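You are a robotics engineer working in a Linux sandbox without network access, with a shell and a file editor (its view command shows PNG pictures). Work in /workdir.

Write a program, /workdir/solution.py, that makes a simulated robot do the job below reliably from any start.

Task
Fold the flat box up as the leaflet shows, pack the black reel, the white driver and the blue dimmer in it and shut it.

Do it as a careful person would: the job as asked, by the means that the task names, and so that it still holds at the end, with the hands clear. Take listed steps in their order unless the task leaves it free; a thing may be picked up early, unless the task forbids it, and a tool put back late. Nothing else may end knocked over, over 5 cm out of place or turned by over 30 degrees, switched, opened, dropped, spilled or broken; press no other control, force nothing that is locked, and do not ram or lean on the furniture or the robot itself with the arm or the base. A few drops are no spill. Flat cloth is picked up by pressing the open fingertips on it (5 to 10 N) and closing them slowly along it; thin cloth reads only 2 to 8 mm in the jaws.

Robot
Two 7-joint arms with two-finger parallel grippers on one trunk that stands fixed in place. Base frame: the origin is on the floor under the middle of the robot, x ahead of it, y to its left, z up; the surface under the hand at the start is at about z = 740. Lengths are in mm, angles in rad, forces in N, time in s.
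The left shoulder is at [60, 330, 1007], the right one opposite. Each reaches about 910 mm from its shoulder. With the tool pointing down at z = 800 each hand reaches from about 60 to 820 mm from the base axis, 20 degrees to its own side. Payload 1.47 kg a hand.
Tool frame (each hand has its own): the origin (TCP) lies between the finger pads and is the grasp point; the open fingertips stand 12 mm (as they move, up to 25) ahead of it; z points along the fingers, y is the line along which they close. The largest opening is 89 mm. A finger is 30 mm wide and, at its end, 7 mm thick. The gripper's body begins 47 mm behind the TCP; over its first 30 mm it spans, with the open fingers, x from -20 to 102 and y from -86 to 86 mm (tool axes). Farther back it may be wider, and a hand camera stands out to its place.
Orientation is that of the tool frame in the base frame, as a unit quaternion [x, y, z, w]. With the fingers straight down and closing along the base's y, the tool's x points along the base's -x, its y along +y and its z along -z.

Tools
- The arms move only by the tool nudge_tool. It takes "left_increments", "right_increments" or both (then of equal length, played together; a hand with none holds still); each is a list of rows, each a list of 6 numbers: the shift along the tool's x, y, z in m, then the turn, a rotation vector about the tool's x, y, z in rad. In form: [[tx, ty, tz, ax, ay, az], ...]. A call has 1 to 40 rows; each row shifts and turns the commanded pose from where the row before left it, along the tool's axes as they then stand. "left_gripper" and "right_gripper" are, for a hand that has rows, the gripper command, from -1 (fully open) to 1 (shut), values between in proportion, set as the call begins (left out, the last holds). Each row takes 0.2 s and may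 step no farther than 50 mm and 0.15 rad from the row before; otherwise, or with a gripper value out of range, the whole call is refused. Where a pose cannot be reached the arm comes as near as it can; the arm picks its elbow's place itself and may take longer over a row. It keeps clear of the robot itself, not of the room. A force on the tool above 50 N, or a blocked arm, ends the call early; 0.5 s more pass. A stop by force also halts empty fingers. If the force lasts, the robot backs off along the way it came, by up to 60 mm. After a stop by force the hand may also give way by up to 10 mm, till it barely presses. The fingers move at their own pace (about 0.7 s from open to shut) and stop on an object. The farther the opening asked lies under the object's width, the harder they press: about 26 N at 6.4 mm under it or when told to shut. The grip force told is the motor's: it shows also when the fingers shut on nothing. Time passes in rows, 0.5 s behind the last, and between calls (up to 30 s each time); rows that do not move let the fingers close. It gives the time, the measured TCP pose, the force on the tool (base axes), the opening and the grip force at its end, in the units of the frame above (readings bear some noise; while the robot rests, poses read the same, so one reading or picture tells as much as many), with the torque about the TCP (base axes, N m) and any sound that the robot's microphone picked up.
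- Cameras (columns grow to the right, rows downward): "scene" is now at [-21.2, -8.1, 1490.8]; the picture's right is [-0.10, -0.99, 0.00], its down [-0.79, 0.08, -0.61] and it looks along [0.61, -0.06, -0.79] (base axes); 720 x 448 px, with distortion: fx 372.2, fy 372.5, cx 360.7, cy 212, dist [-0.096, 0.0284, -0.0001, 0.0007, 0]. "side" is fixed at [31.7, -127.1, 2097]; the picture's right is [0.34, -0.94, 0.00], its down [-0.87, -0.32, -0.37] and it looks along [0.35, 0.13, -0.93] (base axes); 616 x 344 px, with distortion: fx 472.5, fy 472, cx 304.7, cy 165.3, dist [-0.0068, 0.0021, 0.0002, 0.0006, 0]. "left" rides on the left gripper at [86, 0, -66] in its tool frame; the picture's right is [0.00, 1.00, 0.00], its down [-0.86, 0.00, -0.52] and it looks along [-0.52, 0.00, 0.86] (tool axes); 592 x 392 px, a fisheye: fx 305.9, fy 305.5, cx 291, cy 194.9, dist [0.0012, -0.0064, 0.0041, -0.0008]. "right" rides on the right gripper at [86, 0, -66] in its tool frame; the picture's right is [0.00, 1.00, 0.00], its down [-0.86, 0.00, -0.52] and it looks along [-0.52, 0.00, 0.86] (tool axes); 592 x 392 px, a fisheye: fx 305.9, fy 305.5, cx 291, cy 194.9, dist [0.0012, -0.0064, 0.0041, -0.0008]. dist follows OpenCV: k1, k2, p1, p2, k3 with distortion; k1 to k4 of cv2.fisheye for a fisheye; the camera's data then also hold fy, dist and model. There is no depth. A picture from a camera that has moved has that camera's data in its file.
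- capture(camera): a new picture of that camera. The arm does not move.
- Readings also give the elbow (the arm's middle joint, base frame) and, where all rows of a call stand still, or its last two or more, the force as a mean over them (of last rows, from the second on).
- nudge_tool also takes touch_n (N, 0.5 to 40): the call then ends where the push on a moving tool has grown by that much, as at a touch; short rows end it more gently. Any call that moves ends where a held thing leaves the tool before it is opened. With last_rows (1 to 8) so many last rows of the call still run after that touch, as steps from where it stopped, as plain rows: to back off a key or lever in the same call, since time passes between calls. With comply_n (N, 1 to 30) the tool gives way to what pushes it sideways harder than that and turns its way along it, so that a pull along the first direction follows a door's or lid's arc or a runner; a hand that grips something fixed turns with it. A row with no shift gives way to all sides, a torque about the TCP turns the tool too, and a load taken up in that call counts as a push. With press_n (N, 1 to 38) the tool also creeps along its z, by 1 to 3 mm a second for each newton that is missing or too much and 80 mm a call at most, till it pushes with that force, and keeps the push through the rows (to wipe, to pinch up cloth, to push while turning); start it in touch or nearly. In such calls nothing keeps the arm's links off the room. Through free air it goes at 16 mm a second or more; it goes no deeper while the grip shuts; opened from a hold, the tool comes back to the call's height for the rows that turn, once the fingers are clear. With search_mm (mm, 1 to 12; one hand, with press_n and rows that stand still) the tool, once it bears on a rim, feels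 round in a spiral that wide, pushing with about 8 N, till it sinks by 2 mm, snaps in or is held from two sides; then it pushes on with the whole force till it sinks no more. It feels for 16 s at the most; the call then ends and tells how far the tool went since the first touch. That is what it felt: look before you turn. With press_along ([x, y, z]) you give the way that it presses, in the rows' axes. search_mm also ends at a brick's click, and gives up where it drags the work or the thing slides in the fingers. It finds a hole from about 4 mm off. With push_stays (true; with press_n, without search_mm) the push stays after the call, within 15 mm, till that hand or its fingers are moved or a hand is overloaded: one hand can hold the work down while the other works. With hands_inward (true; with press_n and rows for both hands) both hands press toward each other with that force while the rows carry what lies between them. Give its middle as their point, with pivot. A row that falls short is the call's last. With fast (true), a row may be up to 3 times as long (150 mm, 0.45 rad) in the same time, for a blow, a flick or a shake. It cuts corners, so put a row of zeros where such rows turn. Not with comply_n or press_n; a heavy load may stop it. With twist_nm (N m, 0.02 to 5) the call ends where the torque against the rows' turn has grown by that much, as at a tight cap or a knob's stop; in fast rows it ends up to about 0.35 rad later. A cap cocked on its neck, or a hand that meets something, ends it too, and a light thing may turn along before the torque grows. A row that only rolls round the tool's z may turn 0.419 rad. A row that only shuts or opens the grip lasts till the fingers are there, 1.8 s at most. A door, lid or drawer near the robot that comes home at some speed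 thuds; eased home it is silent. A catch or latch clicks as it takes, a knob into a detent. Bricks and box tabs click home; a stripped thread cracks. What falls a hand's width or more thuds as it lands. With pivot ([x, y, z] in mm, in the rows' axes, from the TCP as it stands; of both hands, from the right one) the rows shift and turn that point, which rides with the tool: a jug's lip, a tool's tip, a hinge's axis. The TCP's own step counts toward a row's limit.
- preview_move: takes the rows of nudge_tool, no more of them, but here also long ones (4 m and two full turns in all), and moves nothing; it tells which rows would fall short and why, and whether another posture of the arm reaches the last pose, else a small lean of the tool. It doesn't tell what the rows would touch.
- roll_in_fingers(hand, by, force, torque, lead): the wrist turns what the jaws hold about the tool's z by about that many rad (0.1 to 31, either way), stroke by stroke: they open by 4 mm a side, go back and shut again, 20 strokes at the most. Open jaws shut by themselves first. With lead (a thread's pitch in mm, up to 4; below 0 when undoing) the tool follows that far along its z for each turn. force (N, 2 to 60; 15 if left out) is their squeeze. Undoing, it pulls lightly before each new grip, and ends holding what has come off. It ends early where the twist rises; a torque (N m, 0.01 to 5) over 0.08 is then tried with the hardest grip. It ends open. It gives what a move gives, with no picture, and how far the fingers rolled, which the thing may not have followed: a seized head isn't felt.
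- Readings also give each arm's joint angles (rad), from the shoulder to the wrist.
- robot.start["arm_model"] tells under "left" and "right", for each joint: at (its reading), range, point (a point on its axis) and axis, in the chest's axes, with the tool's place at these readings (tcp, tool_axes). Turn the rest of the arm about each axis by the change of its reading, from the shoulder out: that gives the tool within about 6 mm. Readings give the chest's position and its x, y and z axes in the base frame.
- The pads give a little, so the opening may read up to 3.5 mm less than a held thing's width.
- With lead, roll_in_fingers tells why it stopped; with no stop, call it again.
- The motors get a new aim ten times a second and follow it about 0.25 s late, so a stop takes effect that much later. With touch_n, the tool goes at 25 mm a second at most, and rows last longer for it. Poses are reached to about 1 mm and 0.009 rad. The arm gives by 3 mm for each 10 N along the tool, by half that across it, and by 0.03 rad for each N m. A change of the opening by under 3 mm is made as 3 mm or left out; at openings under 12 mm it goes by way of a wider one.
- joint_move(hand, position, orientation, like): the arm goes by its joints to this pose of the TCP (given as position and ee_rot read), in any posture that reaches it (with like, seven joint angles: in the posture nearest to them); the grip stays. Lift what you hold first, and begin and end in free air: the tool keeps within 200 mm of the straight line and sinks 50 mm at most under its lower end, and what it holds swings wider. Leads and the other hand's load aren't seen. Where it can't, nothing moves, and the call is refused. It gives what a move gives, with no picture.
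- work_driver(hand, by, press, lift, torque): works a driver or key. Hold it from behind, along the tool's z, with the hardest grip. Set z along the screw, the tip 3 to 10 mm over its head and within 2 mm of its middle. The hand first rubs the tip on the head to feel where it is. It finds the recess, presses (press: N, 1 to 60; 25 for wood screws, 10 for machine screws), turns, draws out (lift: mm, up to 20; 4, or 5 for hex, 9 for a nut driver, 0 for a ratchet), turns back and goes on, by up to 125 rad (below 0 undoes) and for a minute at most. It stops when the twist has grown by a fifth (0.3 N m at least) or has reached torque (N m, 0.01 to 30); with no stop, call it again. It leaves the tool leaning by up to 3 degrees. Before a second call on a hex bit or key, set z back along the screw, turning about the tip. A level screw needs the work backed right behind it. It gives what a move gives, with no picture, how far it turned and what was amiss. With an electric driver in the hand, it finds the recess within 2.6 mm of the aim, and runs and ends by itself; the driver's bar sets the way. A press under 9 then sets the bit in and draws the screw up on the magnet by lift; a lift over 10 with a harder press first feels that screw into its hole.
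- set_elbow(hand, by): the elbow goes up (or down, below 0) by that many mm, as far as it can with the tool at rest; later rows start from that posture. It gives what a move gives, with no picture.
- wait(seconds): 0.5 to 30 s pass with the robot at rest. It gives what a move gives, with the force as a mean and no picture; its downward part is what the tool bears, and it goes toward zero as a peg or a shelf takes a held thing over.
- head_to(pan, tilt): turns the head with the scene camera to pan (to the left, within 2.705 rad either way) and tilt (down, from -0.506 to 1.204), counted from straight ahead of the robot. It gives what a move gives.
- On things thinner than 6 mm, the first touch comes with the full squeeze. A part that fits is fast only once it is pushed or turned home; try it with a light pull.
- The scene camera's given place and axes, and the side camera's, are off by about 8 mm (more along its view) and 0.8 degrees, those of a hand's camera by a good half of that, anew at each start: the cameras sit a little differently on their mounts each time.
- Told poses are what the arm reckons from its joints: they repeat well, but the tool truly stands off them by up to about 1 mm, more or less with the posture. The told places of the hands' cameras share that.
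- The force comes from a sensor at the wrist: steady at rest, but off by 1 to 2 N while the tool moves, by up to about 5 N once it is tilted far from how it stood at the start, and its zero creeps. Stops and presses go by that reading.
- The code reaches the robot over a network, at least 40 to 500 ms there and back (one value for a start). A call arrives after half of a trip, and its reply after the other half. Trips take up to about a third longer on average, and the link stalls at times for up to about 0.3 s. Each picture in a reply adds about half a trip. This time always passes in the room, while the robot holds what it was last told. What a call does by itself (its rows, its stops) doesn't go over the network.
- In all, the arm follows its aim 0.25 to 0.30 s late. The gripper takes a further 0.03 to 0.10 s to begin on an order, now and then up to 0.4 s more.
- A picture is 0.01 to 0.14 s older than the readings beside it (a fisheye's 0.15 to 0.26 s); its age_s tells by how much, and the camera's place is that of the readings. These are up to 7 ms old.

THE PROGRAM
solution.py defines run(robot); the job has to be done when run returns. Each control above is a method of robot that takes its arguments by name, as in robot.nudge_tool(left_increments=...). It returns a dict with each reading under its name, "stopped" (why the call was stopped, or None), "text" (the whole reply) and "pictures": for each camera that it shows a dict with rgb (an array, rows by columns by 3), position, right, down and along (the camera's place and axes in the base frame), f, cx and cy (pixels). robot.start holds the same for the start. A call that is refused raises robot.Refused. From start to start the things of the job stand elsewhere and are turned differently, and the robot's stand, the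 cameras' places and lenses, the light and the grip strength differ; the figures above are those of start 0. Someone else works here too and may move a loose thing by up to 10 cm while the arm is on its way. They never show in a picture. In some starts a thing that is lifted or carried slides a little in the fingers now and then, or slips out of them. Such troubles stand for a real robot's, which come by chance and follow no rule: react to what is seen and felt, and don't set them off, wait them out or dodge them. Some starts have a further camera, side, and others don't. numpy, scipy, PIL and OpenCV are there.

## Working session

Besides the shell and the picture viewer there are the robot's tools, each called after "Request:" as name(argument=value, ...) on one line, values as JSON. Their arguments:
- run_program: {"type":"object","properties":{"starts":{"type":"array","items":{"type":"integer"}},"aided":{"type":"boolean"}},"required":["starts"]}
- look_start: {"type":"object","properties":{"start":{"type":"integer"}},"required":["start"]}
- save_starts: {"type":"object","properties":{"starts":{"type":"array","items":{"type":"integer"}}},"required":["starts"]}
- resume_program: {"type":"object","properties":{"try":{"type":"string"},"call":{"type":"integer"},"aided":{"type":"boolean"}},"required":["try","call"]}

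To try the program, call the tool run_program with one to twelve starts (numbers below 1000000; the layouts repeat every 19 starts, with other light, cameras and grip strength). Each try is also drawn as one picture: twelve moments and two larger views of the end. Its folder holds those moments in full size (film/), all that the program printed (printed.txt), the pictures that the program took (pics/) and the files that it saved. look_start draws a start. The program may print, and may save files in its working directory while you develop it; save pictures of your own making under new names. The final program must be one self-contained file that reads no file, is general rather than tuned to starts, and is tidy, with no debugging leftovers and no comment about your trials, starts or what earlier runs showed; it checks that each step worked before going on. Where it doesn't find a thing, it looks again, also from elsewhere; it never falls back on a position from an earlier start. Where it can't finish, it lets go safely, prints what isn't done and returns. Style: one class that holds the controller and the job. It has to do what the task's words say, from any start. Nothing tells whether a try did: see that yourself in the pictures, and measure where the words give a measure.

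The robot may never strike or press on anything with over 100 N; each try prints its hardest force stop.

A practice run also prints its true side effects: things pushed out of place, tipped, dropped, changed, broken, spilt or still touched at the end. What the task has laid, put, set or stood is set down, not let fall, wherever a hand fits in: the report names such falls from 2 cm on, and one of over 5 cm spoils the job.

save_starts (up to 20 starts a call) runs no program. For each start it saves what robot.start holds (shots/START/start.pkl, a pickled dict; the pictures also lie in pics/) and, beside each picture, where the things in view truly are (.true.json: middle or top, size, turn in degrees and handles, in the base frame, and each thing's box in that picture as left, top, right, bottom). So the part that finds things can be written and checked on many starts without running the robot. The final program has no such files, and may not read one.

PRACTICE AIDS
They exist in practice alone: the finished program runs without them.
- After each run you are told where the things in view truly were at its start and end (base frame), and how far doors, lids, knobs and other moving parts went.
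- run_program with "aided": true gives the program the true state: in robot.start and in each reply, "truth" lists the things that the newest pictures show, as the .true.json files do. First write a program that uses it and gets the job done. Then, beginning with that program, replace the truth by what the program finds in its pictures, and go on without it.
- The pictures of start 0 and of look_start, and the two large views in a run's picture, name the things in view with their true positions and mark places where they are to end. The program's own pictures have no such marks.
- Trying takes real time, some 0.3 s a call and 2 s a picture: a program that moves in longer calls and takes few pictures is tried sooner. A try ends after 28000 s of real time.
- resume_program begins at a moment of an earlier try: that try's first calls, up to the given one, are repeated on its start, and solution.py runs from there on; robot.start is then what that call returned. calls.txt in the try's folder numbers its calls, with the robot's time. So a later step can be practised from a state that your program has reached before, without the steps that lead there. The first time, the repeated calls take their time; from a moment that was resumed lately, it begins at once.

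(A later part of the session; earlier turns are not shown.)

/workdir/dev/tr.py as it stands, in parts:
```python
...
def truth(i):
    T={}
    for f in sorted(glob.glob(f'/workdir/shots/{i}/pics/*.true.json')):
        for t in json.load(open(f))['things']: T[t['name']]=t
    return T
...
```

```bash
cd /workdir && sed -i "s/^        l=np.array.*/        a=np.radians(T['flat box']['yaw'])/" dev/tr.py && python3 dev/tr.py | tail -16; python3 -c "
import sys; sys.path.insert(0,'dev')
from tr import *
for i in range(19): print(i,truth(i).get('box leaflet'))"
cat > solution.py <<'E'
import numpy as np, cv2
from scipy.spatial.transform import Rotation as Ro
def run(robot):
    st=robot.start
    def go(h,p,R,g=None):
        nonlocal st
        p0=np.array(st[h+'_position']);R0=Ro.from_quat(st[h+'_ee_rot'])
        rv=(R0.inv()*R).as_rotvec(); d=np.array(p)-p0
        n=int(max(np.linalg.norm(d)/40,np.linalg.norm(rv)/0.12))+1
        rows=[];Rc=R0
        for i in range(n):
            rows.append(list(Rc.inv().apply(d/n)/1000)+list(rv/n)); Rc=Rc*Ro.from_rotvec(rv/n)
        kw={h+'_increments':rows}
        if g is not None: kw[h+'_gripper']=g
        st=robot.nudge_tool(**kw)
        print(st['text'], list(st.keys()), list(st['pictures'].keys()))
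    print([a for a in dir(robot) if not a.startswith('_')])
    D=Ro.from_quat([0,1,0,0])
    go('right',[350,-350,1050],D)
    go('left',[400,150,1050],Ro.from_euler('y',31,degrees=True)*D)
    r=robot.capture(camera='left'); print(r['text'],r.keys())
    go('left',[330,30,880],Ro.from_euler('y',31,degrees=True)*D)
    robot.capture(camera='left')
    go('left',[370,300,880],Ro.from_euler('y',31,degrees=True)*D)
    robot.capture(camera='left')
    R=Ro.from_euler('z',180,degrees=True)*Ro.from_euler('y',0,degrees=True)*D
    R=Ro.from_euler('y',-25,degrees=True)*D
    go('left',[560,170,930],R)
    robot.capture(camera='left')
    go('left',[610,250,930],R)
    robot.capture(camera='left')
    go('left',[610,90,930],R)
    robot.capture(camera='left')
    robot.capture(camera='scene')
E
```

```text
17 ([526.0, 218.0, 741.0], 14.0) ([441.0, -97.0, 748.0], 175.0) ([619.0, -241.0, 749.0], 55.0) ([600.0, -66.0, 749.0], -147.0) [163.0, 173.0, 3.0] [56.0, 56.0, 16.0] [80.0, 34.0, 18.0] [52.0, 34.0, 19.0] [-0.0, -0.0, 1007.0]
18 ([506.0, 172.0, 741.0], -12.0) ([657.0, -138.0, 748.0], 144.0) ([384.0, -144.0, 749.0], 46.0) ([556.0, -102.0, 749.0], -34.0) [163.0, 173.0, 3.0] [56.0, 56.0, 16.0] [80.0, 34.0, 18.0] [52.0, 34.0, 19.0] [0.1, 0.1, 1006.9]
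{'flat box left lid wing', 'flat box back wall', 'flat box inner wall', 'flat box right side', 'white driver', 'flat box left front ear', 'flat box wall top', 'flat box lid', 'flat box left side', 'flat box right back ear', 'flat box front wall', 'flat box right front ear', 'box leaflet', 'blue dimmer', 'flat box', 'flat box left back ear', 'flat box right lid wing', 'flat box inside', 'black reel'}
flat box back wall           19 [ -0.1 111.3   0.   -0.1  86.6   0.    1.    0.    0.    0.    0.    0.   90.    0. ] 0.8
flat box left back ear       18 [-106.   110.7    0.  -106.8   83.2    0.     1.     0.     0.   -96.1  131.6    0.    90.     0. ] 0.7
flat box left side           19 [-106.2   -0.1    0.   -81.4   -0.1    0.    -0.     1.     0.     0.     0.     0.    90.     0. ] 0.5
flat box right back ear      18 [106.  110.9   0.  106.7  83.2   0.    1.    0.    0.  101.7 131.7   0.   90.    0. ] 0.8
flat box right side          19 [106.2   0.1   0.   81.5   0.3   0.    0.   -1.    0.    0.    0.    0.   90.    0. ] 0.7
flat box lid                 14 [ -0.3 217.5   0.   -0.4 135.8   0.    1.    0.    0.    0.    0.    0.   90.    0. ] 1.1
flat box left lid wing       8 [ -96.1  220.5    0.   -77.1  217.4    0.    -0.     1.     0.  -110.1  231.9    0.    90.     0. ] 1.4
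flat box front wall          19 [   0.2 -111.2    0.     0.1  -86.7    0.    -1.    -0.     0.     0.     0.     0.    90.     0. ] 0.5
flat box left front ear      14 [-105.8 -112.7    0.  -106.7  -83.4    0.    -1.    -0.     0.   -96.  -135.3    0.    90.     0. ] 0.7
flat box right lid wing      7 [ 96.  220.8   0.   76.9 217.6   0.    0.   -1.    0.  109.6 232.    0.   90.    0. ] 1.4
flat box wall top            19 [   0.2 -139.1    0.     0.1 -135.6    0.    -1.    -0.     0.     0.     0.     0.    90.     0. ] 0.7
flat box right front ear     14 [ 106.2 -112.2    0.   106.8  -83.     0.    -1.    -0.     0.   101.9 -135.1    0.    90.     0. ] 0.9
flat box inner wall          13 [   0.4 -166.7    0.     0.3 -142.4    0.    -1.    -0.     0.     0.4 -182.7    0.    90.     0. ] 0.9
0 None
1 {'name': 'box leaflet', 'centre': [703.0, 209.0, 873.0], 'size': [420.0, 193.0, 265.0], 'yaw': -80.0, 'tilt': 0, 'foot_top_z': [740.0, 1005.0], 'box': [135, -15, 320, 134]}
2 {'name': 'box leaflet', 'centre': [647.0, 192.0, 873.0], 'size': [420.0, 193.0, 265.0], 'yaw': -98.0, 'tilt': 0, 'foot_top_z': [740.0, 1005.0], 'box': [184, -15, 340, 115]}
3 None
4 {'name': 'box leaflet', 'centre': [709.0, 244.0, 873.0], 'size': [420.0, 193.0, 265.0], 'yaw': -81.0, 'tilt': 0, 'foot_top_z': [740.0, 1005.0], 'box': [238, -15, 423, 144]}
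5 {'name': 'box leaflet', 'centre': [689.0, 92.0, 873.0], 'size': [420.0, 193.0, 265.0], 'yaw': -78.0, 'tilt': 0, 'foot_top_z': [740.0, 1005.0], 'box': [351, -15, 509, 124]}
6 None
7 None
8 None
9 None
10 None
11 {'name': 'box leaflet', 'centre': [746.0, 140.0, 873.0], 'size': [420.0, 193.0, 265.0], 'yaw': -86.0, 'tilt': 0, 'foot_top_z': [740.0, 1005.0], 'box': [287, -15, 448, 124]}
12 None
13 {'name': 'box leaflet', 'centre': [723.0, 5.0, 873.0], 'size': [420.0, 193.0, 265.0], 'yaw': -76.0, 'tilt': 0, 'foot_top_z': [740.0, 1005.0], 'box': [353, 12, 492, 158]}
14 None
15 {'name': 'box leaflet', 'centre': [712.0, 17.0, 873.0], 'size': [420.0, 193.0, 265.0], 'yaw': -98.0, 'tilt': 0, 'foot_top_z': [740.0, 1005.0], 'box': [136, -15, 331, 104]}
16 None
17 None
18 {'name': 'box leaflet', 'centre': [831.0, 209.0, 873.0], 'size': [420.0, 193.0, 265.0], 'yaw': -80.0, 'tilt': 0, 'foot_top_z': [740.0, 1005.0], 'box': [169, -15, 382, 69]}
```

Request:
run_program(starts=[18], aided=true)

```text
start 18: the program ran to its end; ended at 14 s after 14 calls; force stops 0; side effects: none; picture: runs/002_start18/film.png
truly, at the start (base frame, mm): flat box middle [506.0, 172.0, 741.0], turned -12.0 degrees; black reel middle [657.0, -138.0, 748.0], turned 144.0 degrees; flat box inside top [507.0, 174.0, 743.0], turned -12.0 degrees; white driver middle [384.0, -144.0, 749.0], turned 46.0 degrees; blue dimmer middle [556.0, -102.0, 749.0], turned -34.0 degrees; flat box right side middle [610.0, 151.0, 741.0], turned to 0.0 degrees (shut 90.0, open 0.0); flat box back wall middle [529.0, 281.0, 741.0], turned to -0.0 degrees (shut 90.0, open 0.0); flat box right back ear middle [633.0, 259.0, 741.0], turned to 0.0 degrees (shut 90.0, open 0.0); flat box left side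 middle [403.0, 194.0, 741.0], turned to 0.0 degrees (shut 90.0, open 0.0); flat box front wall middle [483.0, 64.0, 741.0], turned to -0.0 degrees (shut 90.0, open 0.0); flat box right front ear middle [587.0, 41.0, 741.0], turned to -0.0 degrees (shut 90.0, open 0.0); flat box left back ear middle [426.0, 303.0, 741.0], turned to 0.0 degrees (shut 90.0, open 0.0); flat box lid middle [551.0, 385.0, 741.0], turned to 0.0 degrees (shut 90.0, open 0.0); flat box right lid wing middle [646.0, 368.0, 741.0], turned to 0.0 degrees (shut 90.0, open 0.0); flat box wall top middle [478.0, 36.0, 741.0], turned to -0.0 degrees (shut 90.0, open 0.0); box leaflet middle [831.0, 209.0, 873.0], turned -80.0 degrees
truly, at the end (base frame, mm): flat box middle [506.0, 172.0, 741.0], turned -12.0 degrees; black reel middle [657.0, -138.0, 748.0], turned 144.0 degrees; flat box inside top [507.0, 174.0, 743.0], turned -12.0 degrees; white driver middle [384.0, -144.0, 749.0], turned 46.0 degrees; blue dimmer middle [556.0, -102.0, 749.0], turned -34.0 degrees; flat box right front ear middle [587.0, 41.0, 741.0], turned to -0.0 degrees (shut 90.0, open 0.0); flat box right side middle [610.0, 151.0, 741.0], turned to 0.0 degrees (shut 90.0, open 0.0); flat box front wall middle [483.0, 64.0, 741.0], turned to -0.0 degrees (shut 90.0, open 0.0); flat box wall top middle [478.0, 36.0, 741.0], turned to -0.0 degrees (shut 90.0, open 0.0); flat box inner wall middle [472.0, 9.0, 741.0], turned to 0.0 degrees (shut 90.0, open 0.0); flat box right back ear middle [633.0, 259.0, 741.0], turned to 0.0 degrees (shut 90.0, open 0.0); box leaflet middle [831.0, 209.0, 873.0], turned -80.0 degrees; flat box back wall middle [529.0, 281.0, 741.0], turned to -0.0 degrees (shut 90.0, open 0.0);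 flat box left front ear middle [379.0, 84.0, 741.0], turned to -0.0 degrees (shut 90.0, open 0.0); flat box left side middle [403.0, 194.0, 741.0], turned to 0.0 degrees (shut 90.0, open 0.0); flat box right lid wing middle [646.0, 368.0, 741.0], turned to 0.0 degrees (shut 90.0, open 0.0)
truly, parts that move: flat box right side turns from 90 (shut) to 0 (open) degrees: 0 at the start, 0 to 0 on the way, 0 at the end; flat box back wall turns from 90 (shut) to 0 (open) degrees: -0 at the start, -0 to -0 on the way, -0 at the end; flat box right back ear turns from 90 (shut) to 0 (open) degrees: 0 at the start, 0 to 0 on the way, 0 at the end; flat box left side turns from 90 (shut) to 0 (open) degrees: 0 at the start, 0 to 0 on the way, 0 at the end; flat box front wall turns from 90 (shut) to 0 (open) degrees: -0 at the start, -0 to -0 on the way, -0 at the end; flat box right front ear turns from 90 (shut) to 0 (open) degrees: -0 at the start, -0 to -0 on the way, -0 at the end; flat box left back ear turns from 90 (shut) to 0 (open) degrees: 0 at the start, 0 to 0 on the way, 0 at the end; flat box lid turns from 90 (shut) to 0 (open) degrees: 0 at the start, 0 to 0 on the way, 0 at the end
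, 928.9]
left_ee_rot: [0.001, 0.976, 0.0, 0.218]
left_contact_force: [0.3, -0.1, 0.4]
left_ft_torque: [0.01, 0.05, 0.04]
left_grip_width: 88.7
left_grip_force: 0.1
left_joint angles: [1.957, -0.515, -1.707, 2.147, -0.998, 0.675, -2.295]
left_elbow: [165.1, 450.0, 1258.9]
right_position: [349.9, -350.2, 1049.7]
right_ee_rot: [0.0, 1.0, -0.001, -0.002]
right_contact_force: [0.1, 0.2, 0.1]
right_ft_torque: [-0.02, 0.01, -0.01]
right_grip_width: 88.7
right_grip_force: 0.1
right_joint angles: [1.086, -0.993, -0.705, 2.325, -0.578, 1.667, -2.55]
right_elbow: [-14.0, -544.0, 1200.0]
left joints allow a turn about the tool's z of: [0.873, -5.76]
chest position: [0.1, 0.1, 1006.9]
chest axes: [[1.0, 0.0, 0.0], [0.0, 1.0, 0.0], [0.0, 0.0, 1.0]]
head pan, tilt: [0.047, 0.958] ['stopped', 'text', 'clock', 'left_position', 'left_ee_rot', 'left_contact_force', 'left_ft_torque', 'left_grip_width', 'left_grip_force', 'left_joint angles', 'left_elbow', 'right_position', 'right_ee_rot', 'right_contact_force', 'right_ft_torque', 'right_grip_width', 'right_grip_force', 'right_joint angles', 'right_elbow', "left joints allow a turn about the tool's z of", 'chest position', 'chest axes', 'head pan, tilt', 'truth', 'pictures'] []
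clock: 13.9
left_position: [610.6, 90.9, 930.3]
left_ee_rot: [-0.002, 0.976, 0.0, 0.216]
left_contact_force: [0.3, 0.2, 0.3]
left_ft_torque: [-0.02, 0.04, 0.04]
left_grip_width: 88.7
left_grip_force: 0.0
left_joint angles: [2.545, -0.564, -1.925, 1.927, -1.051, 0.846, -2.004]
left_elbow: [230.1, 386.0, 1244.9]
right_position: [349.7, -350.3, 1049.7]
right_ee_rot: [0.0, 1.0, -0.002, -0.001]
right_contact_force: [0.1, 0.0, 0.1]
right_ft_torque: [0.0, 0.02, -0.01]
right_grip_width: 88.7
right_grip_force: 0.0
right_joint angles: [1.086, -0.993, -0.703, 2.325, -0.578, 1.667, -2.55]
right_elbow: [-14.0, -544.0, 1200.0]
left joints allow a turn about the tool's z of: [1.047, -5.236]
chest position: [0.1, 0.1, 1006.9]
chest axes: [[1.0, -0.0001, 0.0], [0.0001, 1.0, 0.0], [0.0, 0.0, 1.0]]
head pan, tilt: [0.047, 0.958] ['stopped', 'text', 'clock', 'left_position', 'left_ee_rot', 'left_contact_force', 'left_ft_torque', 'left_grip_width', 'left_grip_force', 'left_joint angles', 'left_elbow', 'right_position', 'right_ee_rot', 'right_contact_force', 'right_ft_torque', 'right_grip_width', 'right_grip_force', 'right_joint angles', 'right_elbow', "left joints allow a turn about the tool's z of", 'chest position', 'chest axes', 'head pan, tilt', 'truth', 'pictures'] []
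```

```bash
cd /workdir && ls -R runs/002_start18; cat runs/002_start18/calls.txt; head -c 1500 runs/002_start18/printed.txt
```

```text
runs/002_start18:
calls.txt
film
film.png
pics
printed.txt
solution.py

runs/002_start18/film:
00_0s.png
01_0s.png
02_5s.png
03_5s.png
04_5s.png
05_10s.png
06_10s.png
07_14s.png
08_14s.png
09_14s.png
10_14s.png
11_14s.png

runs/002_start18/pics:
000_left.json
000_left.png
000_right.json
000_right.png
000_scene.json
000_scene.png
000_side.json
000_side.png
003_left.json
003_left.png
006_left.json
006_left.png
008_left.json
008_left.png
010_left.json
010_left.png
013_left.json
013_left.png
015_left.json
015_left.png
016_scene.json
016_scene.png
1 1.7 s nudge_tool
2 3.3 s nudge_tool
3 3.4 s capture
4 5.3 s nudge_tool
5 5.5 s capture
6 7.6 s nudge_tool
7 7.7 s capture
8 10.3 s nudge_tool
9 10.4 s capture
10 12.0 s nudge_tool
11 12.1 s capture
12 13.9 s nudge_tool
13 14.0 s capture
14 14.1 s capture
['Refused', 'start']
clock: 1.7
left_position: [562.2, 205.3, 977.8]
left_ee_rot: [-0.002, 1.0, 0.0, 0.001]
left_contact_force: [0.2, 0.1, -0.5]
left_ft_torque: [-0.01, 0.03, 0.0]
left_grip_width: 88.7
left_grip_force: 0.1
left_joint angles: [2.204, -0.648, -1.646, 1.785, -0.665, 1.354, -2.431]
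left_elbow: [209.2, 443.9, 1237.7]
right_position: [349.7, -349.9, 1049.5]
right_ee_rot: [-0.001, 1.0, 0.0, 0.0]
right_contact_force: [-0.1, 0.3, -0.2]
right_ft_torque: [-0.02, -0.02, 0.0]
right_grip_width: 88.7
right_grip_force: 0.1
right_joint angles: [1.086, -0.997, -0.705, 2.327, -0.578, 1.665, -2.55]
right_elbow: [-15.1, -544.2, 1200.0]
right joints allow a turn about the tool's z of: [6.283, -1.396]
chest position: [0.1, 0.1, 1006.9]
chest axes: [[1.0, -0.0001, 0.0], [0.0001, 1.0, -0.0001], [0.0, 0.0001, 1.0]]
head pan, tilt: [0.047, 0.958] ['stopped', 'text', 'clock', 'left_position', 'left_ee_rot', 'left_contact_force', 'left_ft_torque', 'left_grip_width', 'left_grip_force', 'left_joint angles', 'left_elbow', 'right_position', 'right_ee_rot', 'right_contact_force', 'right_ft_torque', 'right_grip_width', 'right_grip_force', 'right_joint angles', 'right_elbow', "right joints allow a turn about the tool's z of", 'chest position', 'chest axes', 'head pan, tilt', 'truth', 'pictures'] []
clock: 3.3
left_position: [400.9, 151.0, 1050.7]
left_ee_rot: [-0.001, 0.964, 0.0, -0.266]
left_contact_force: [-0.2, 0.2, -0.8]
left_ft_torque: [0.0, 0.04, -0.06]
left_grip_width: 88.7
left_grip_for
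```

View /workdir/runs/002_start18/film.png

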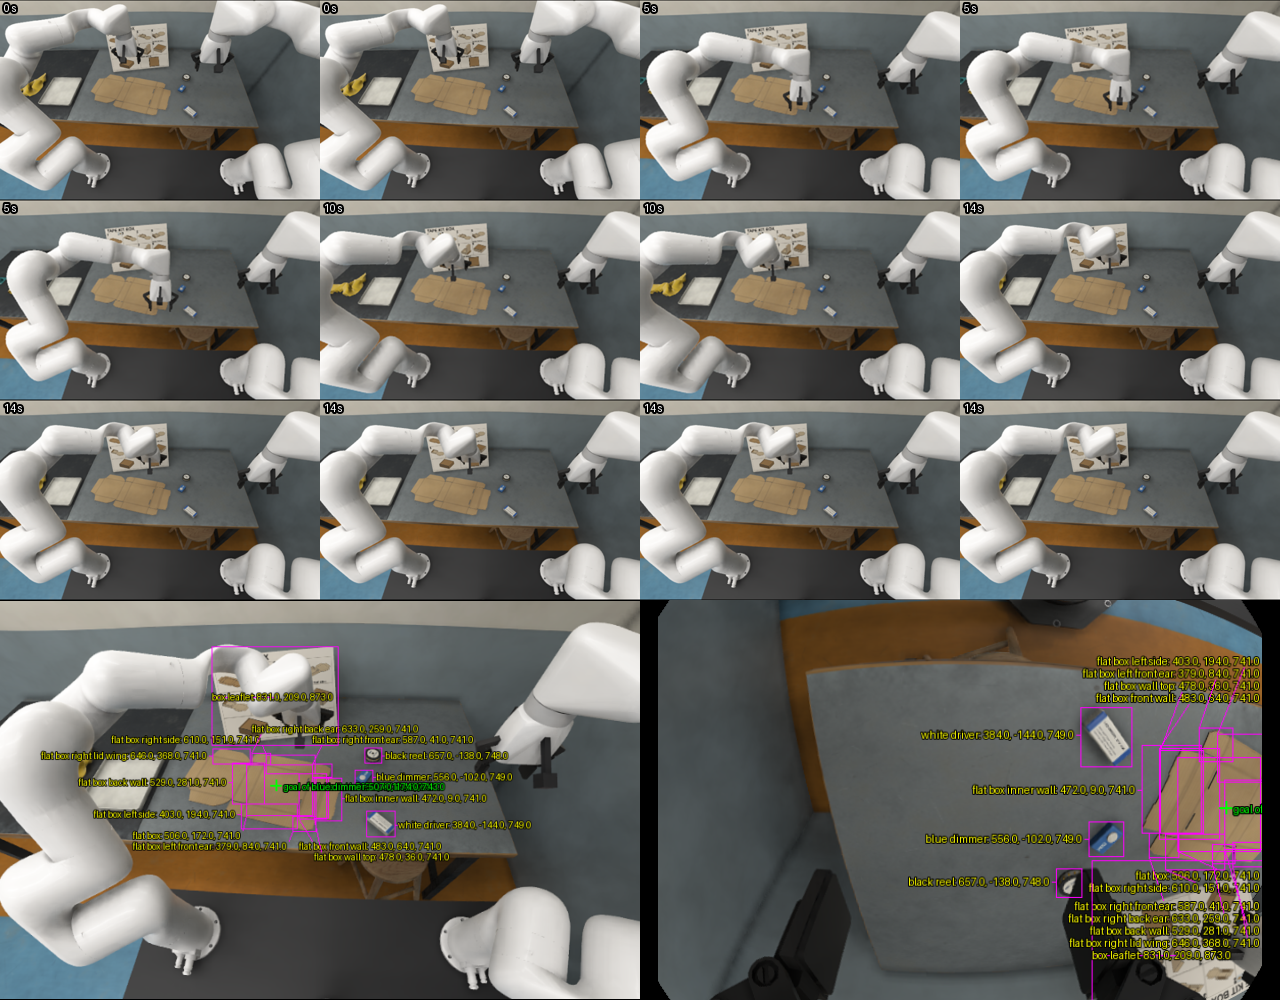

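```bash
cd /workdir && python3 -c "
import cv2,numpy as np
d='runs/002_start18/pics/'
ims=[cv2.resize(cv2.imread(d+f'{n:03d}_left.png')[::-1,::-1],None,fx=2.4,fy=2.4,interpolation=cv2.INTER_CUBIC) for n in (10,13,15)]
for i,im in enumerate(ims): cv2.imwrite(f'dev/leaf{i}.png',im)
ims=[cv2.imread(d+f'{n:03d}_left.png')[::-1,::-1] for n in (3,6,8)]
cv2.imwrite('dev/a.png',cv2.resize(np.vstack(ims),None,fx=1.5,fy=1.5,interpolation=cv2.INTER_CUBIC))
"
```

```text
(no output)
```

View /workdir/dev/leaf1.png

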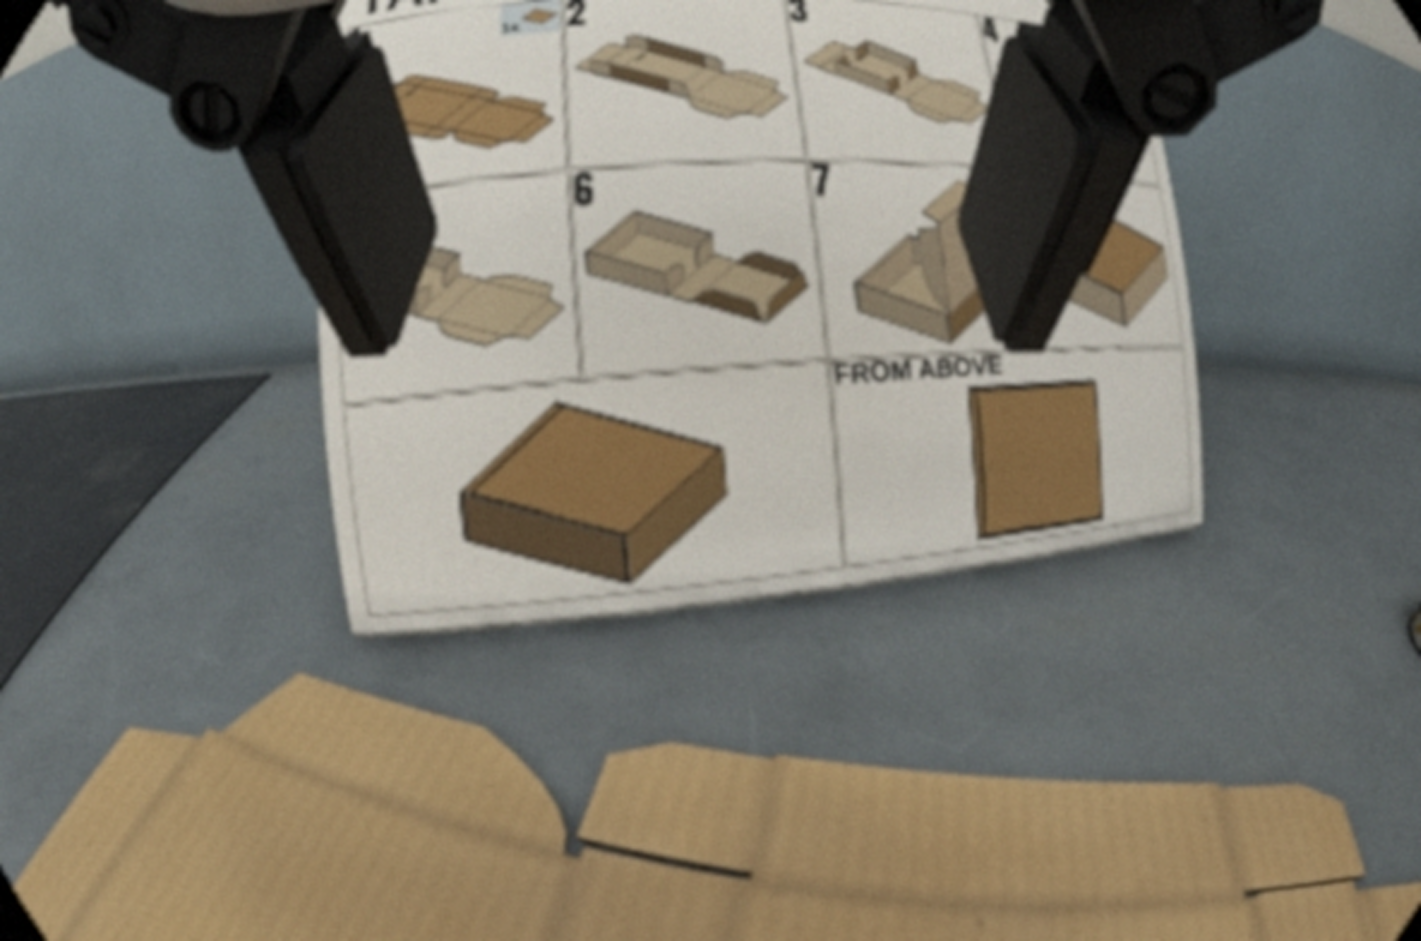

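View /workdir/dev/leaf2.png

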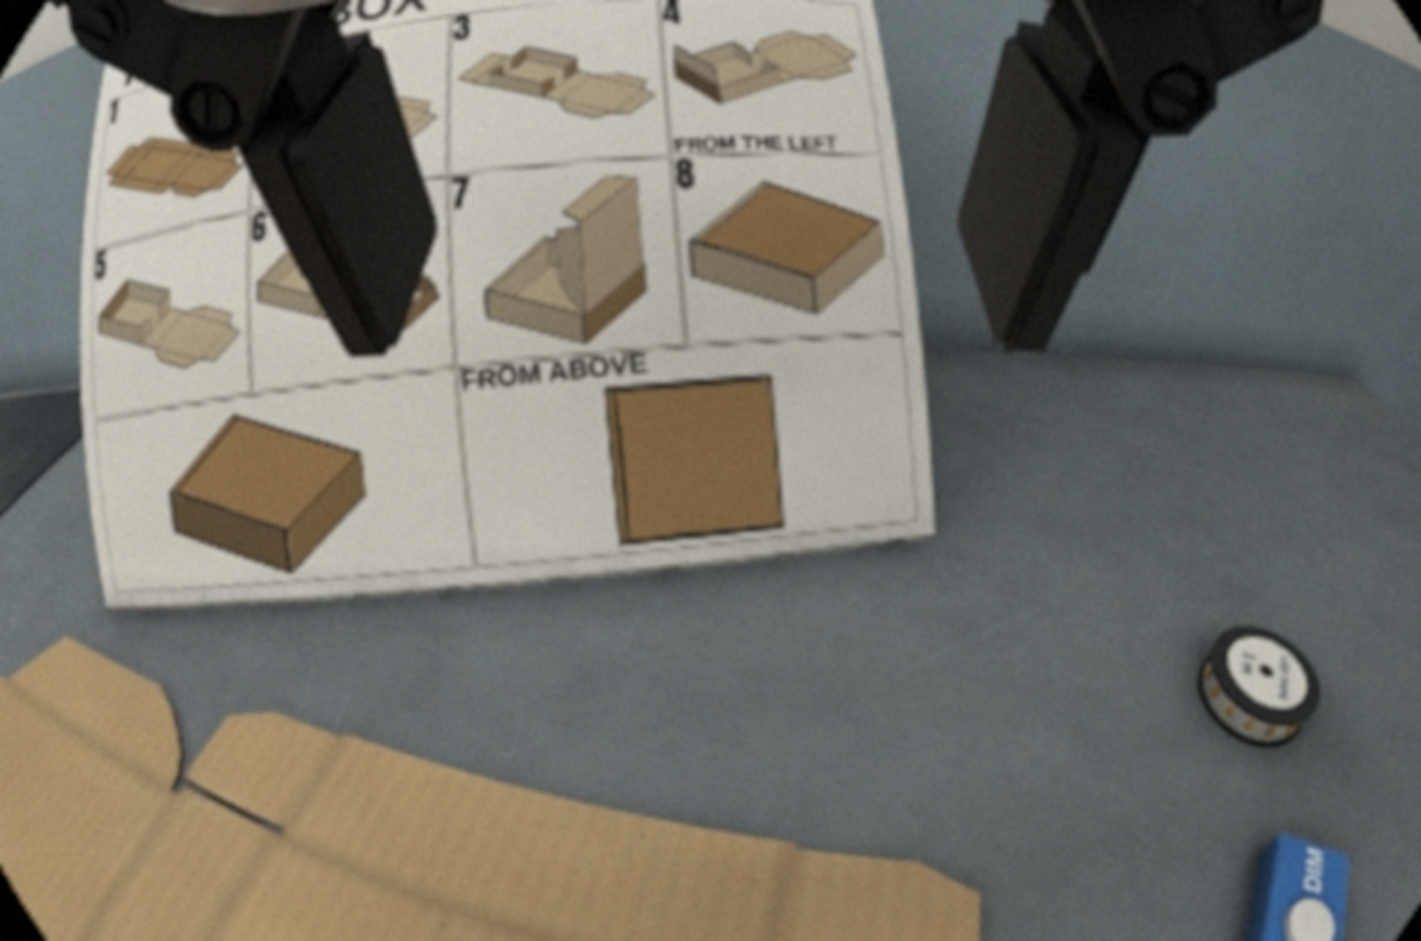

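View /workdir/dev/a.png

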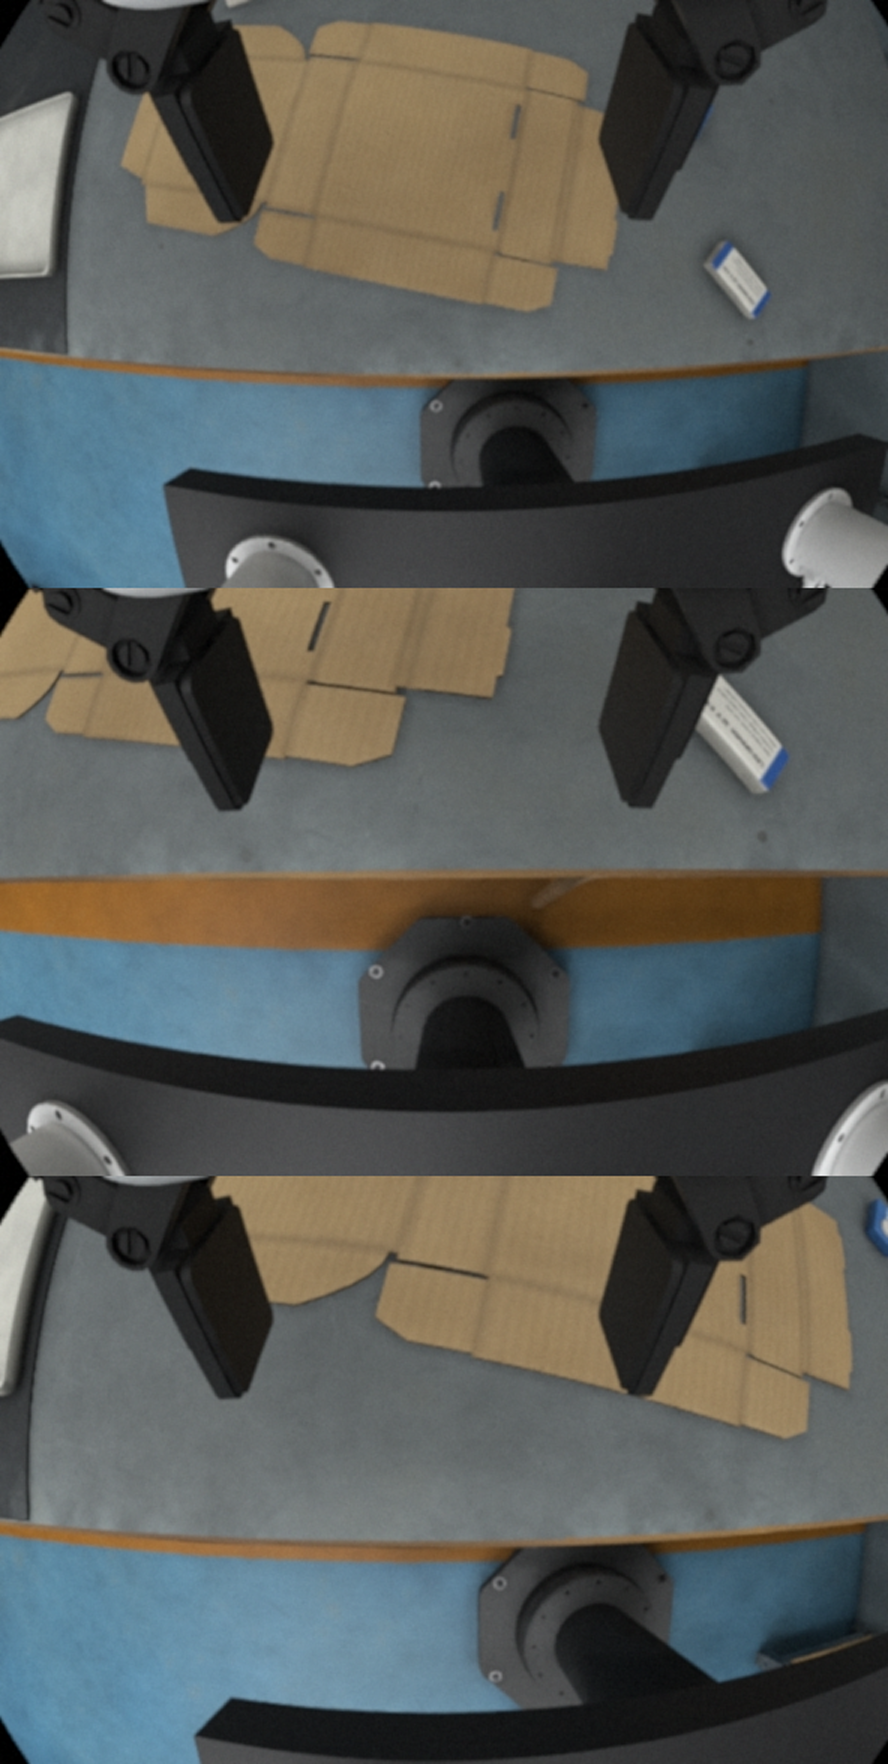

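```bash
cd /workdir
cat > dev/lib.py <<'E'
import numpy as np, cv2, pickle, json
from scipy.spatial.transform import Rotation as Ro, Slerp
np.set_printoptions(precision=1,suppress=True,linewidth=200)
A=np.array
DOWN=Ro.from_quat([0,1,0,0])
def rx(d): return Ro.from_euler('x',d,degrees=True)
def ry(d): return Ro.from_euler('y',d,degrees=True)
def rz(d): return Ro.from_euler('z',d,degrees=True)
def sind(d): return np.sin(np.radians(d))
def cosd(d): return np.cos(np.radians(d))
def ahead(w): return np.sqrt(55**2-(w/2-9)**2)-29.7
def gcmd(w): return float(np.clip(1-2*w/88.9,-1,1))
SH={'left side':'LS','right side':'RS','left front ear':'LFE','right front ear':'RFE','left back ear':'LBE','right back ear':'RBE','front wall':'FW','wall top':'WT','inner wall':'IW','back wall':'BW','lid':'LID','left lid wing':'LW','right lid wing':'RW'}
LOG=open('log.txt','w')
def log(*a):
    print(*a,file=LOG); LOG.flush()
class Dev:
    def __init__(s,robot):
        s.r=robot; s.st=robot.start; s.n=0; s.T={}; s.cmd={}
        s.note(s.st)
        for h in ('left','right'): s.cmd[h]=s.pose(h)
        s.B=None
    def note(s,st):
        tr=st.get('truth')
        if tr is not None:
            if isinstance(tr,dict): tr=tr['things']
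            s.now={t['name']:t for t in tr}; s.T.update(s.now)
    def frame(s):
        t=s.T['flat box']; c=A(t['centre']);c[2]=740
        s.B=(c,rz(t['yaw']))
    def angles(s):
        o=[]
        if 'flat box' in s.now: t=s.now['flat box']; o.append('box%s y%d t%s'%([int(v) for v in t['centre']],t['yaw'],t['tilt']))
        for n,t in sorted(s.now.items()):
            if 'now' in t: o.append('%s=%d'%(SH.get(n[9:],n[9:]),t['now']))
        return ' '.join(o)
    def pose(s,h): return A(s.st[h+'_position']),Ro.from_quat(s.st[h+'_ee_rot'])
    def F(s,h): return A(s.st[h+'_contact_force'])
    def call(s,name,**kw):
        st=getattr(s.r,name)(**kw); s.n+=1
        if 'left_position' in st: s.st=st
        s.note(st)
        extra=[l for l in st['text'].split('\n') if not l.startswith(('left_','right_','clock','chest','head','left joints','right joints'))]
        if (extra and name!='capture') or st.get('stopped'): log('  !',s.n,name,st.get('stopped'),extra)
        return st
    def cap(s,*cams):
        for c in cams: p=s.call('capture',camera=c)['pictures'][c]
        return p
    def W(s,p,R,off=(0,0,0)):
        """box-frame place of the tool point off -> base-frame TCP pose"""
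        Rw=s.B[1]*R
        return s.B[0]+s.B[1].apply(p)-Rw.apply(off),Rw
    def inbox(s,h,off=(0,0,0)):
        p,R=s.pose(h); return s.B[1].inv().apply(p+R.apply(off)-s.B[0])
    def go(s,left=None,right=None,step=40,turn=0.13,lw=None,rw=None,hold=0,meas=False,**kw):
        paths={h:([p] if isinstance(p,tuple) else p) for h,p in (('left',left),('right',right)) if p is not None}
        cur={h:(s.pose(h) if meas else s.cmd[h]) for h in paths}
        rows={h:[] for h in paths}
        for k in range(max(len(p) for p in paths.values())):
            tg={h:(p[min(k,len(p)-1)] if p else cur[h]) for h,p in paths.items()}
            n=int(max(max(np.linalg.norm(tg[h][0]-cur[h][0])/step,(cur[h][1].inv()*tg[h][1]).magnitude()/turn) for h in paths))+1
            for h in paths:
                d=(tg[h][0]-cur[h][0])/n; rv=(cur[h][1].inv()*tg[h][1]).as_rotvec()/n; Rc=cur[h][1]
                for i in range(n):
                    rows[h].append([float(v) for v in np.r_[Rc.inv().apply(d)/1000,rv]]); Rc=Rc*Ro.from_rotvec(rv)
                cur[h]=tg[h]
        for h in paths: rows[h]+=[[0.]*6]*hold
        N=len(rows[h])
        for i in range(0,N,40):
            a={h+'_increments':rows[h][i:i+40] for h in paths}
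            if lw is not None: a['left_gripper']=gcmd(lw)
            if rw is not None: a['right_gripper']=gcmd(rw)
            st=s.call('nudge_tool',**a,**kw)
            if st['stopped']: break
        for h in paths: s.cmd[h]=s.pose(h) if (st['stopped'] or 'press_n' in kw or 'comply_n' in kw) else cur[h]
        return st
    def rel(s,h,d):
        p,R=s.cmd[h]; return p+s.B[1].apply(d),R
    def show(s,tag,h=None,off=(0,0,0)):
        o=''
        for k in ([h] if h else ['left','right']):
            o+=' %s%s e%s F%s w%.1f'%(k[0].upper(),s.inbox(k,off),s.B[1].inv().apply(s.pose(k)[0]-s.cmd[k][0]),s.B[1].inv().apply(s.F(k)),s.st[k+'_grip_width'])
        log('%d %.0fs %s:%s | %s'%(s.n,s.st['clock'],tag,o,s.angles()))
E
cat > dev/mk.sh <<'E'
cat /workdir/dev/lib.py "$@" > /workdir/solution.py && python3 -m py_compile /workdir/solution.py
E
cat > dev/e1.py <<'E'
def run(robot):
    import os
    log(os.getcwd())
    d=Dev(robot); d.frame(); d.show('start')
    d.go(left=d.W([0,200,250],DOWN),right=d.W([0,-250,250],DOWN),lw=89,rw=89)
    d.show('up')
    for p in ([0,215,130],[0,290,90],[-70,215,70],[70,215,70],[0,100,130]):
        d.go(left=d.W(A(p)+[40,0,0],ry(15)*DOWN),hold=2); d.cap('left'); d.show('look','left')
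    d.go(left=d.W([0,330,250],DOWN))
    for p in ([0,-110,130],[0,-150,70],[-70,-110,70],[70,-110,70]):
        d.go(right=d.W(A(p)+[40,0,0],ry(15)*DOWN),hold=2); d.cap('right'); d.show('look','right')
    for w in (89,50,20,0):
        d.go(right=d.W([-10,-255,10],DOWN,[0,0,25]),rw=w,hold=4)
        d.go(right=d.rel('right',[0,0,-30]),step=2,touch_n=2)
        d.show('touch %d'%w,'right',[0,0,ahead(w)])
        d.go(right=[],hold=3); d.show('still','right',[0,0,ahead(w)])
    for k in range(3):
        d.go(right=d.rel('right',[0,0,-1]),hold=3); d.show('press','right',[0,0,ahead(w)])
    d.go(right=[],hold=3); d.show('still','right',[0,0,ahead(w)])
    d.go(left=[],hold=3); d.show('other','right',[0,0,ahead(w)])
    d.go(right=d.rel('right',[10,0,0]),step=2,hold=3); d.show('slide','right',[0,0,ahead(w)])
    d.go(right=d.rel('right',[0,0,20]),hold=3); d.show('lift','right',[0,0,ahead(w)])
    d.go(right=d.W([0,0,15],DOWN,[0,0,25]),hold=2)
    d.go(right=d.rel('right',[0,0,-30]),step=2,touch_n=2); d.show('touch card','right',[0,0,ahead(w)])
    for k in range(3):
        d.go(right=d.rel('right',[0,0,-1]),hold=3); d.show('press','right',[0,0,ahead(w)])
    d.cap('right')
    d.go(right=d.rel('right',[10,0,0]),step=2,hold=3); d.show('slide','right',[0,0,ahead(w)])
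    d.go(right=d.rel('right',[0,0,20]),hold=3); d.show('lift','right',[0,0,ahead(w)])
    d.cap('scene'); d.show('end')
E
sh dev/mk.sh dev/e1.py
```

```text
(no output)
```

Request:
run_program(starts=[7], aided=true)

```text
start 7: the program ran to its end; ended at 72 s after 48 calls; force stops 0; side effects: none; picture: runs/003_start7/film.png
truly, at the start (base frame, mm): flat box middle [457.0, 28.0, 741.0], turned 5.0 degrees; black reel middle [365.0, -288.0, 748.0], turned -18.0 degrees; flat box inside top [457.0, 30.0, 743.0], turned 5.0 degrees; white driver middle [465.0, -347.0, 749.0], turned 151.0 degrees; blue dimmer middle [636.0, -242.0, 749.0], turned -98.0 degrees; flat box back wall middle [448.0, 139.0, 741.0], turned to -0.0 degrees (shut 90.0, open 0.0); flat box right back ear middle [553.0, 148.0, 741.0], turned to 0.0 degrees (shut 90.0, open 0.0); flat box right side middle [563.0, 38.0, 741.0], turned to 0.0 degrees (shut 90.0, open 0.0); flat box left back ear middle [342.0, 130.0, 741.0], turned to 0.0 degrees (shut 90.0, open 0.0); flat box left side middle [351.0, 19.0, 741.0], turned to 0.0 degrees (shut 90.0, open 0.0); flat box lid middle [438.0, 245.0, 741.0], turned to 0.0 degrees (shut 90.0, open 0.0); flat box front wall middle [467.0, -82.0, 741.0], turned to -0.0 degrees (shut 90.0, open 0.0); flat box right lid wing middle [534.0, 256.0, 741.0], turned to 0.0 degrees (shut 90.0, open 0.0); flat box left lid wing middle [343.0, 240.0, 741.0], turned to 0.0 degrees (shut 90.0, open 0.0); flat box wall top middle [469.0, -110.0, 741.0], turned to -0.0 degrees (shut 90.0, open 0.0); flat box right front ear middle [572.0, -75.0, 741.0], turned to -0.0 degrees (shut 90.0, open 0.0)
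truly, at the end (base frame, mm): flat box middle [463.0, 30.0, 742.0], turned 5.0 degrees; black reel middle [365.0, -288.0, 748.0], turned -18.0 degrees; flat box inside top [463.0, 32.0, 743.0], turned 5.0 degrees; white driver middle [465.0, -347.0, 749.0], turned 151.0 degrees; blue dimmer middle [636.0, -242.0, 749.0], turned -98.0 degrees; flat box right side middle [569.0, 40.0, 742.0], turned to 0.0 degrees (shut 90.0, open 0.0); flat box front wall middle [473.0, -80.0, 742.0], turned to 0.0 degrees (shut 90.0, open 0.0); flat box left side middle [358.0, 21.0, 742.0], turned to 0.0 degrees (shut 90.0, open 0.0); flat box back wall middle [453.0, 141.0, 741.0], turned to -0.0 degrees (shut 90.0, open 0.0); flat box wall top middle [476.0, -108.0, 742.0], turned to -0.0 degrees (shut 90.0, open 0.0); flat box right front ear middle [579.0, -72.0, 742.0], turned to 0.0 degrees (shut 90.0, open 0.0); flat box right back ear middle [559.0, 150.0, 742.0], turned to 0.0 degrees (shut 90.0, open 0.0); flat box left front ear middle [368.0, -91.0, 742.0], turned to 0.0 degrees (shut 90.0, open 0.0); flat box left back ear middle [348.0, 131.0, 742.0], turned to 0.0 degrees (shut 90.0, open 0.0); flat box inner wall middle [478.0, -136.0, 742.0], turned to -0.0 degrees (shut 90.0, open 0.0); flat box lid middle [444.0, 247.0, 741.0], turned to 0.0 degrees (shut 90.0, open 0.0)
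truly, parts that move: flat box back wall turns from 90 (shut) to 0 (open) degrees: -0 at the start, -0 to -0 on the way, -0 at the end; flat box right back ear turns from 90 (shut) to 0 (open) degrees: 0 at the start, 0 to 0 on the way, 0 at the end; flat box right side turns from 90 (shut) to 0 (open) degrees: 0 at the start, 0 to 0 on the way, 0 at the end; flat box left back ear turns from 90 (shut) to 0 (open) degrees: 0 at the start, 0 to 0 on the way, 0 at the end; flat box left side turns from 90 (shut) to 0 (open) degrees: 0 at the start, 0 to 0 on the way, 0 at the end; flat box lid turns from 90 (shut) to 0 (open) degrees: 0 at the start, 0 to 0 on the way, 0 at the end; flat box front wall turns from 90 (shut) to 0 (open) degrees: -0 at the start, -0 to -0 on the way, 0 at the end; flat box right lid wing turns from 90 (shut) to 0 (open) degrees: 0 at the start, 0 to 0 on the way, 0 at the end
```

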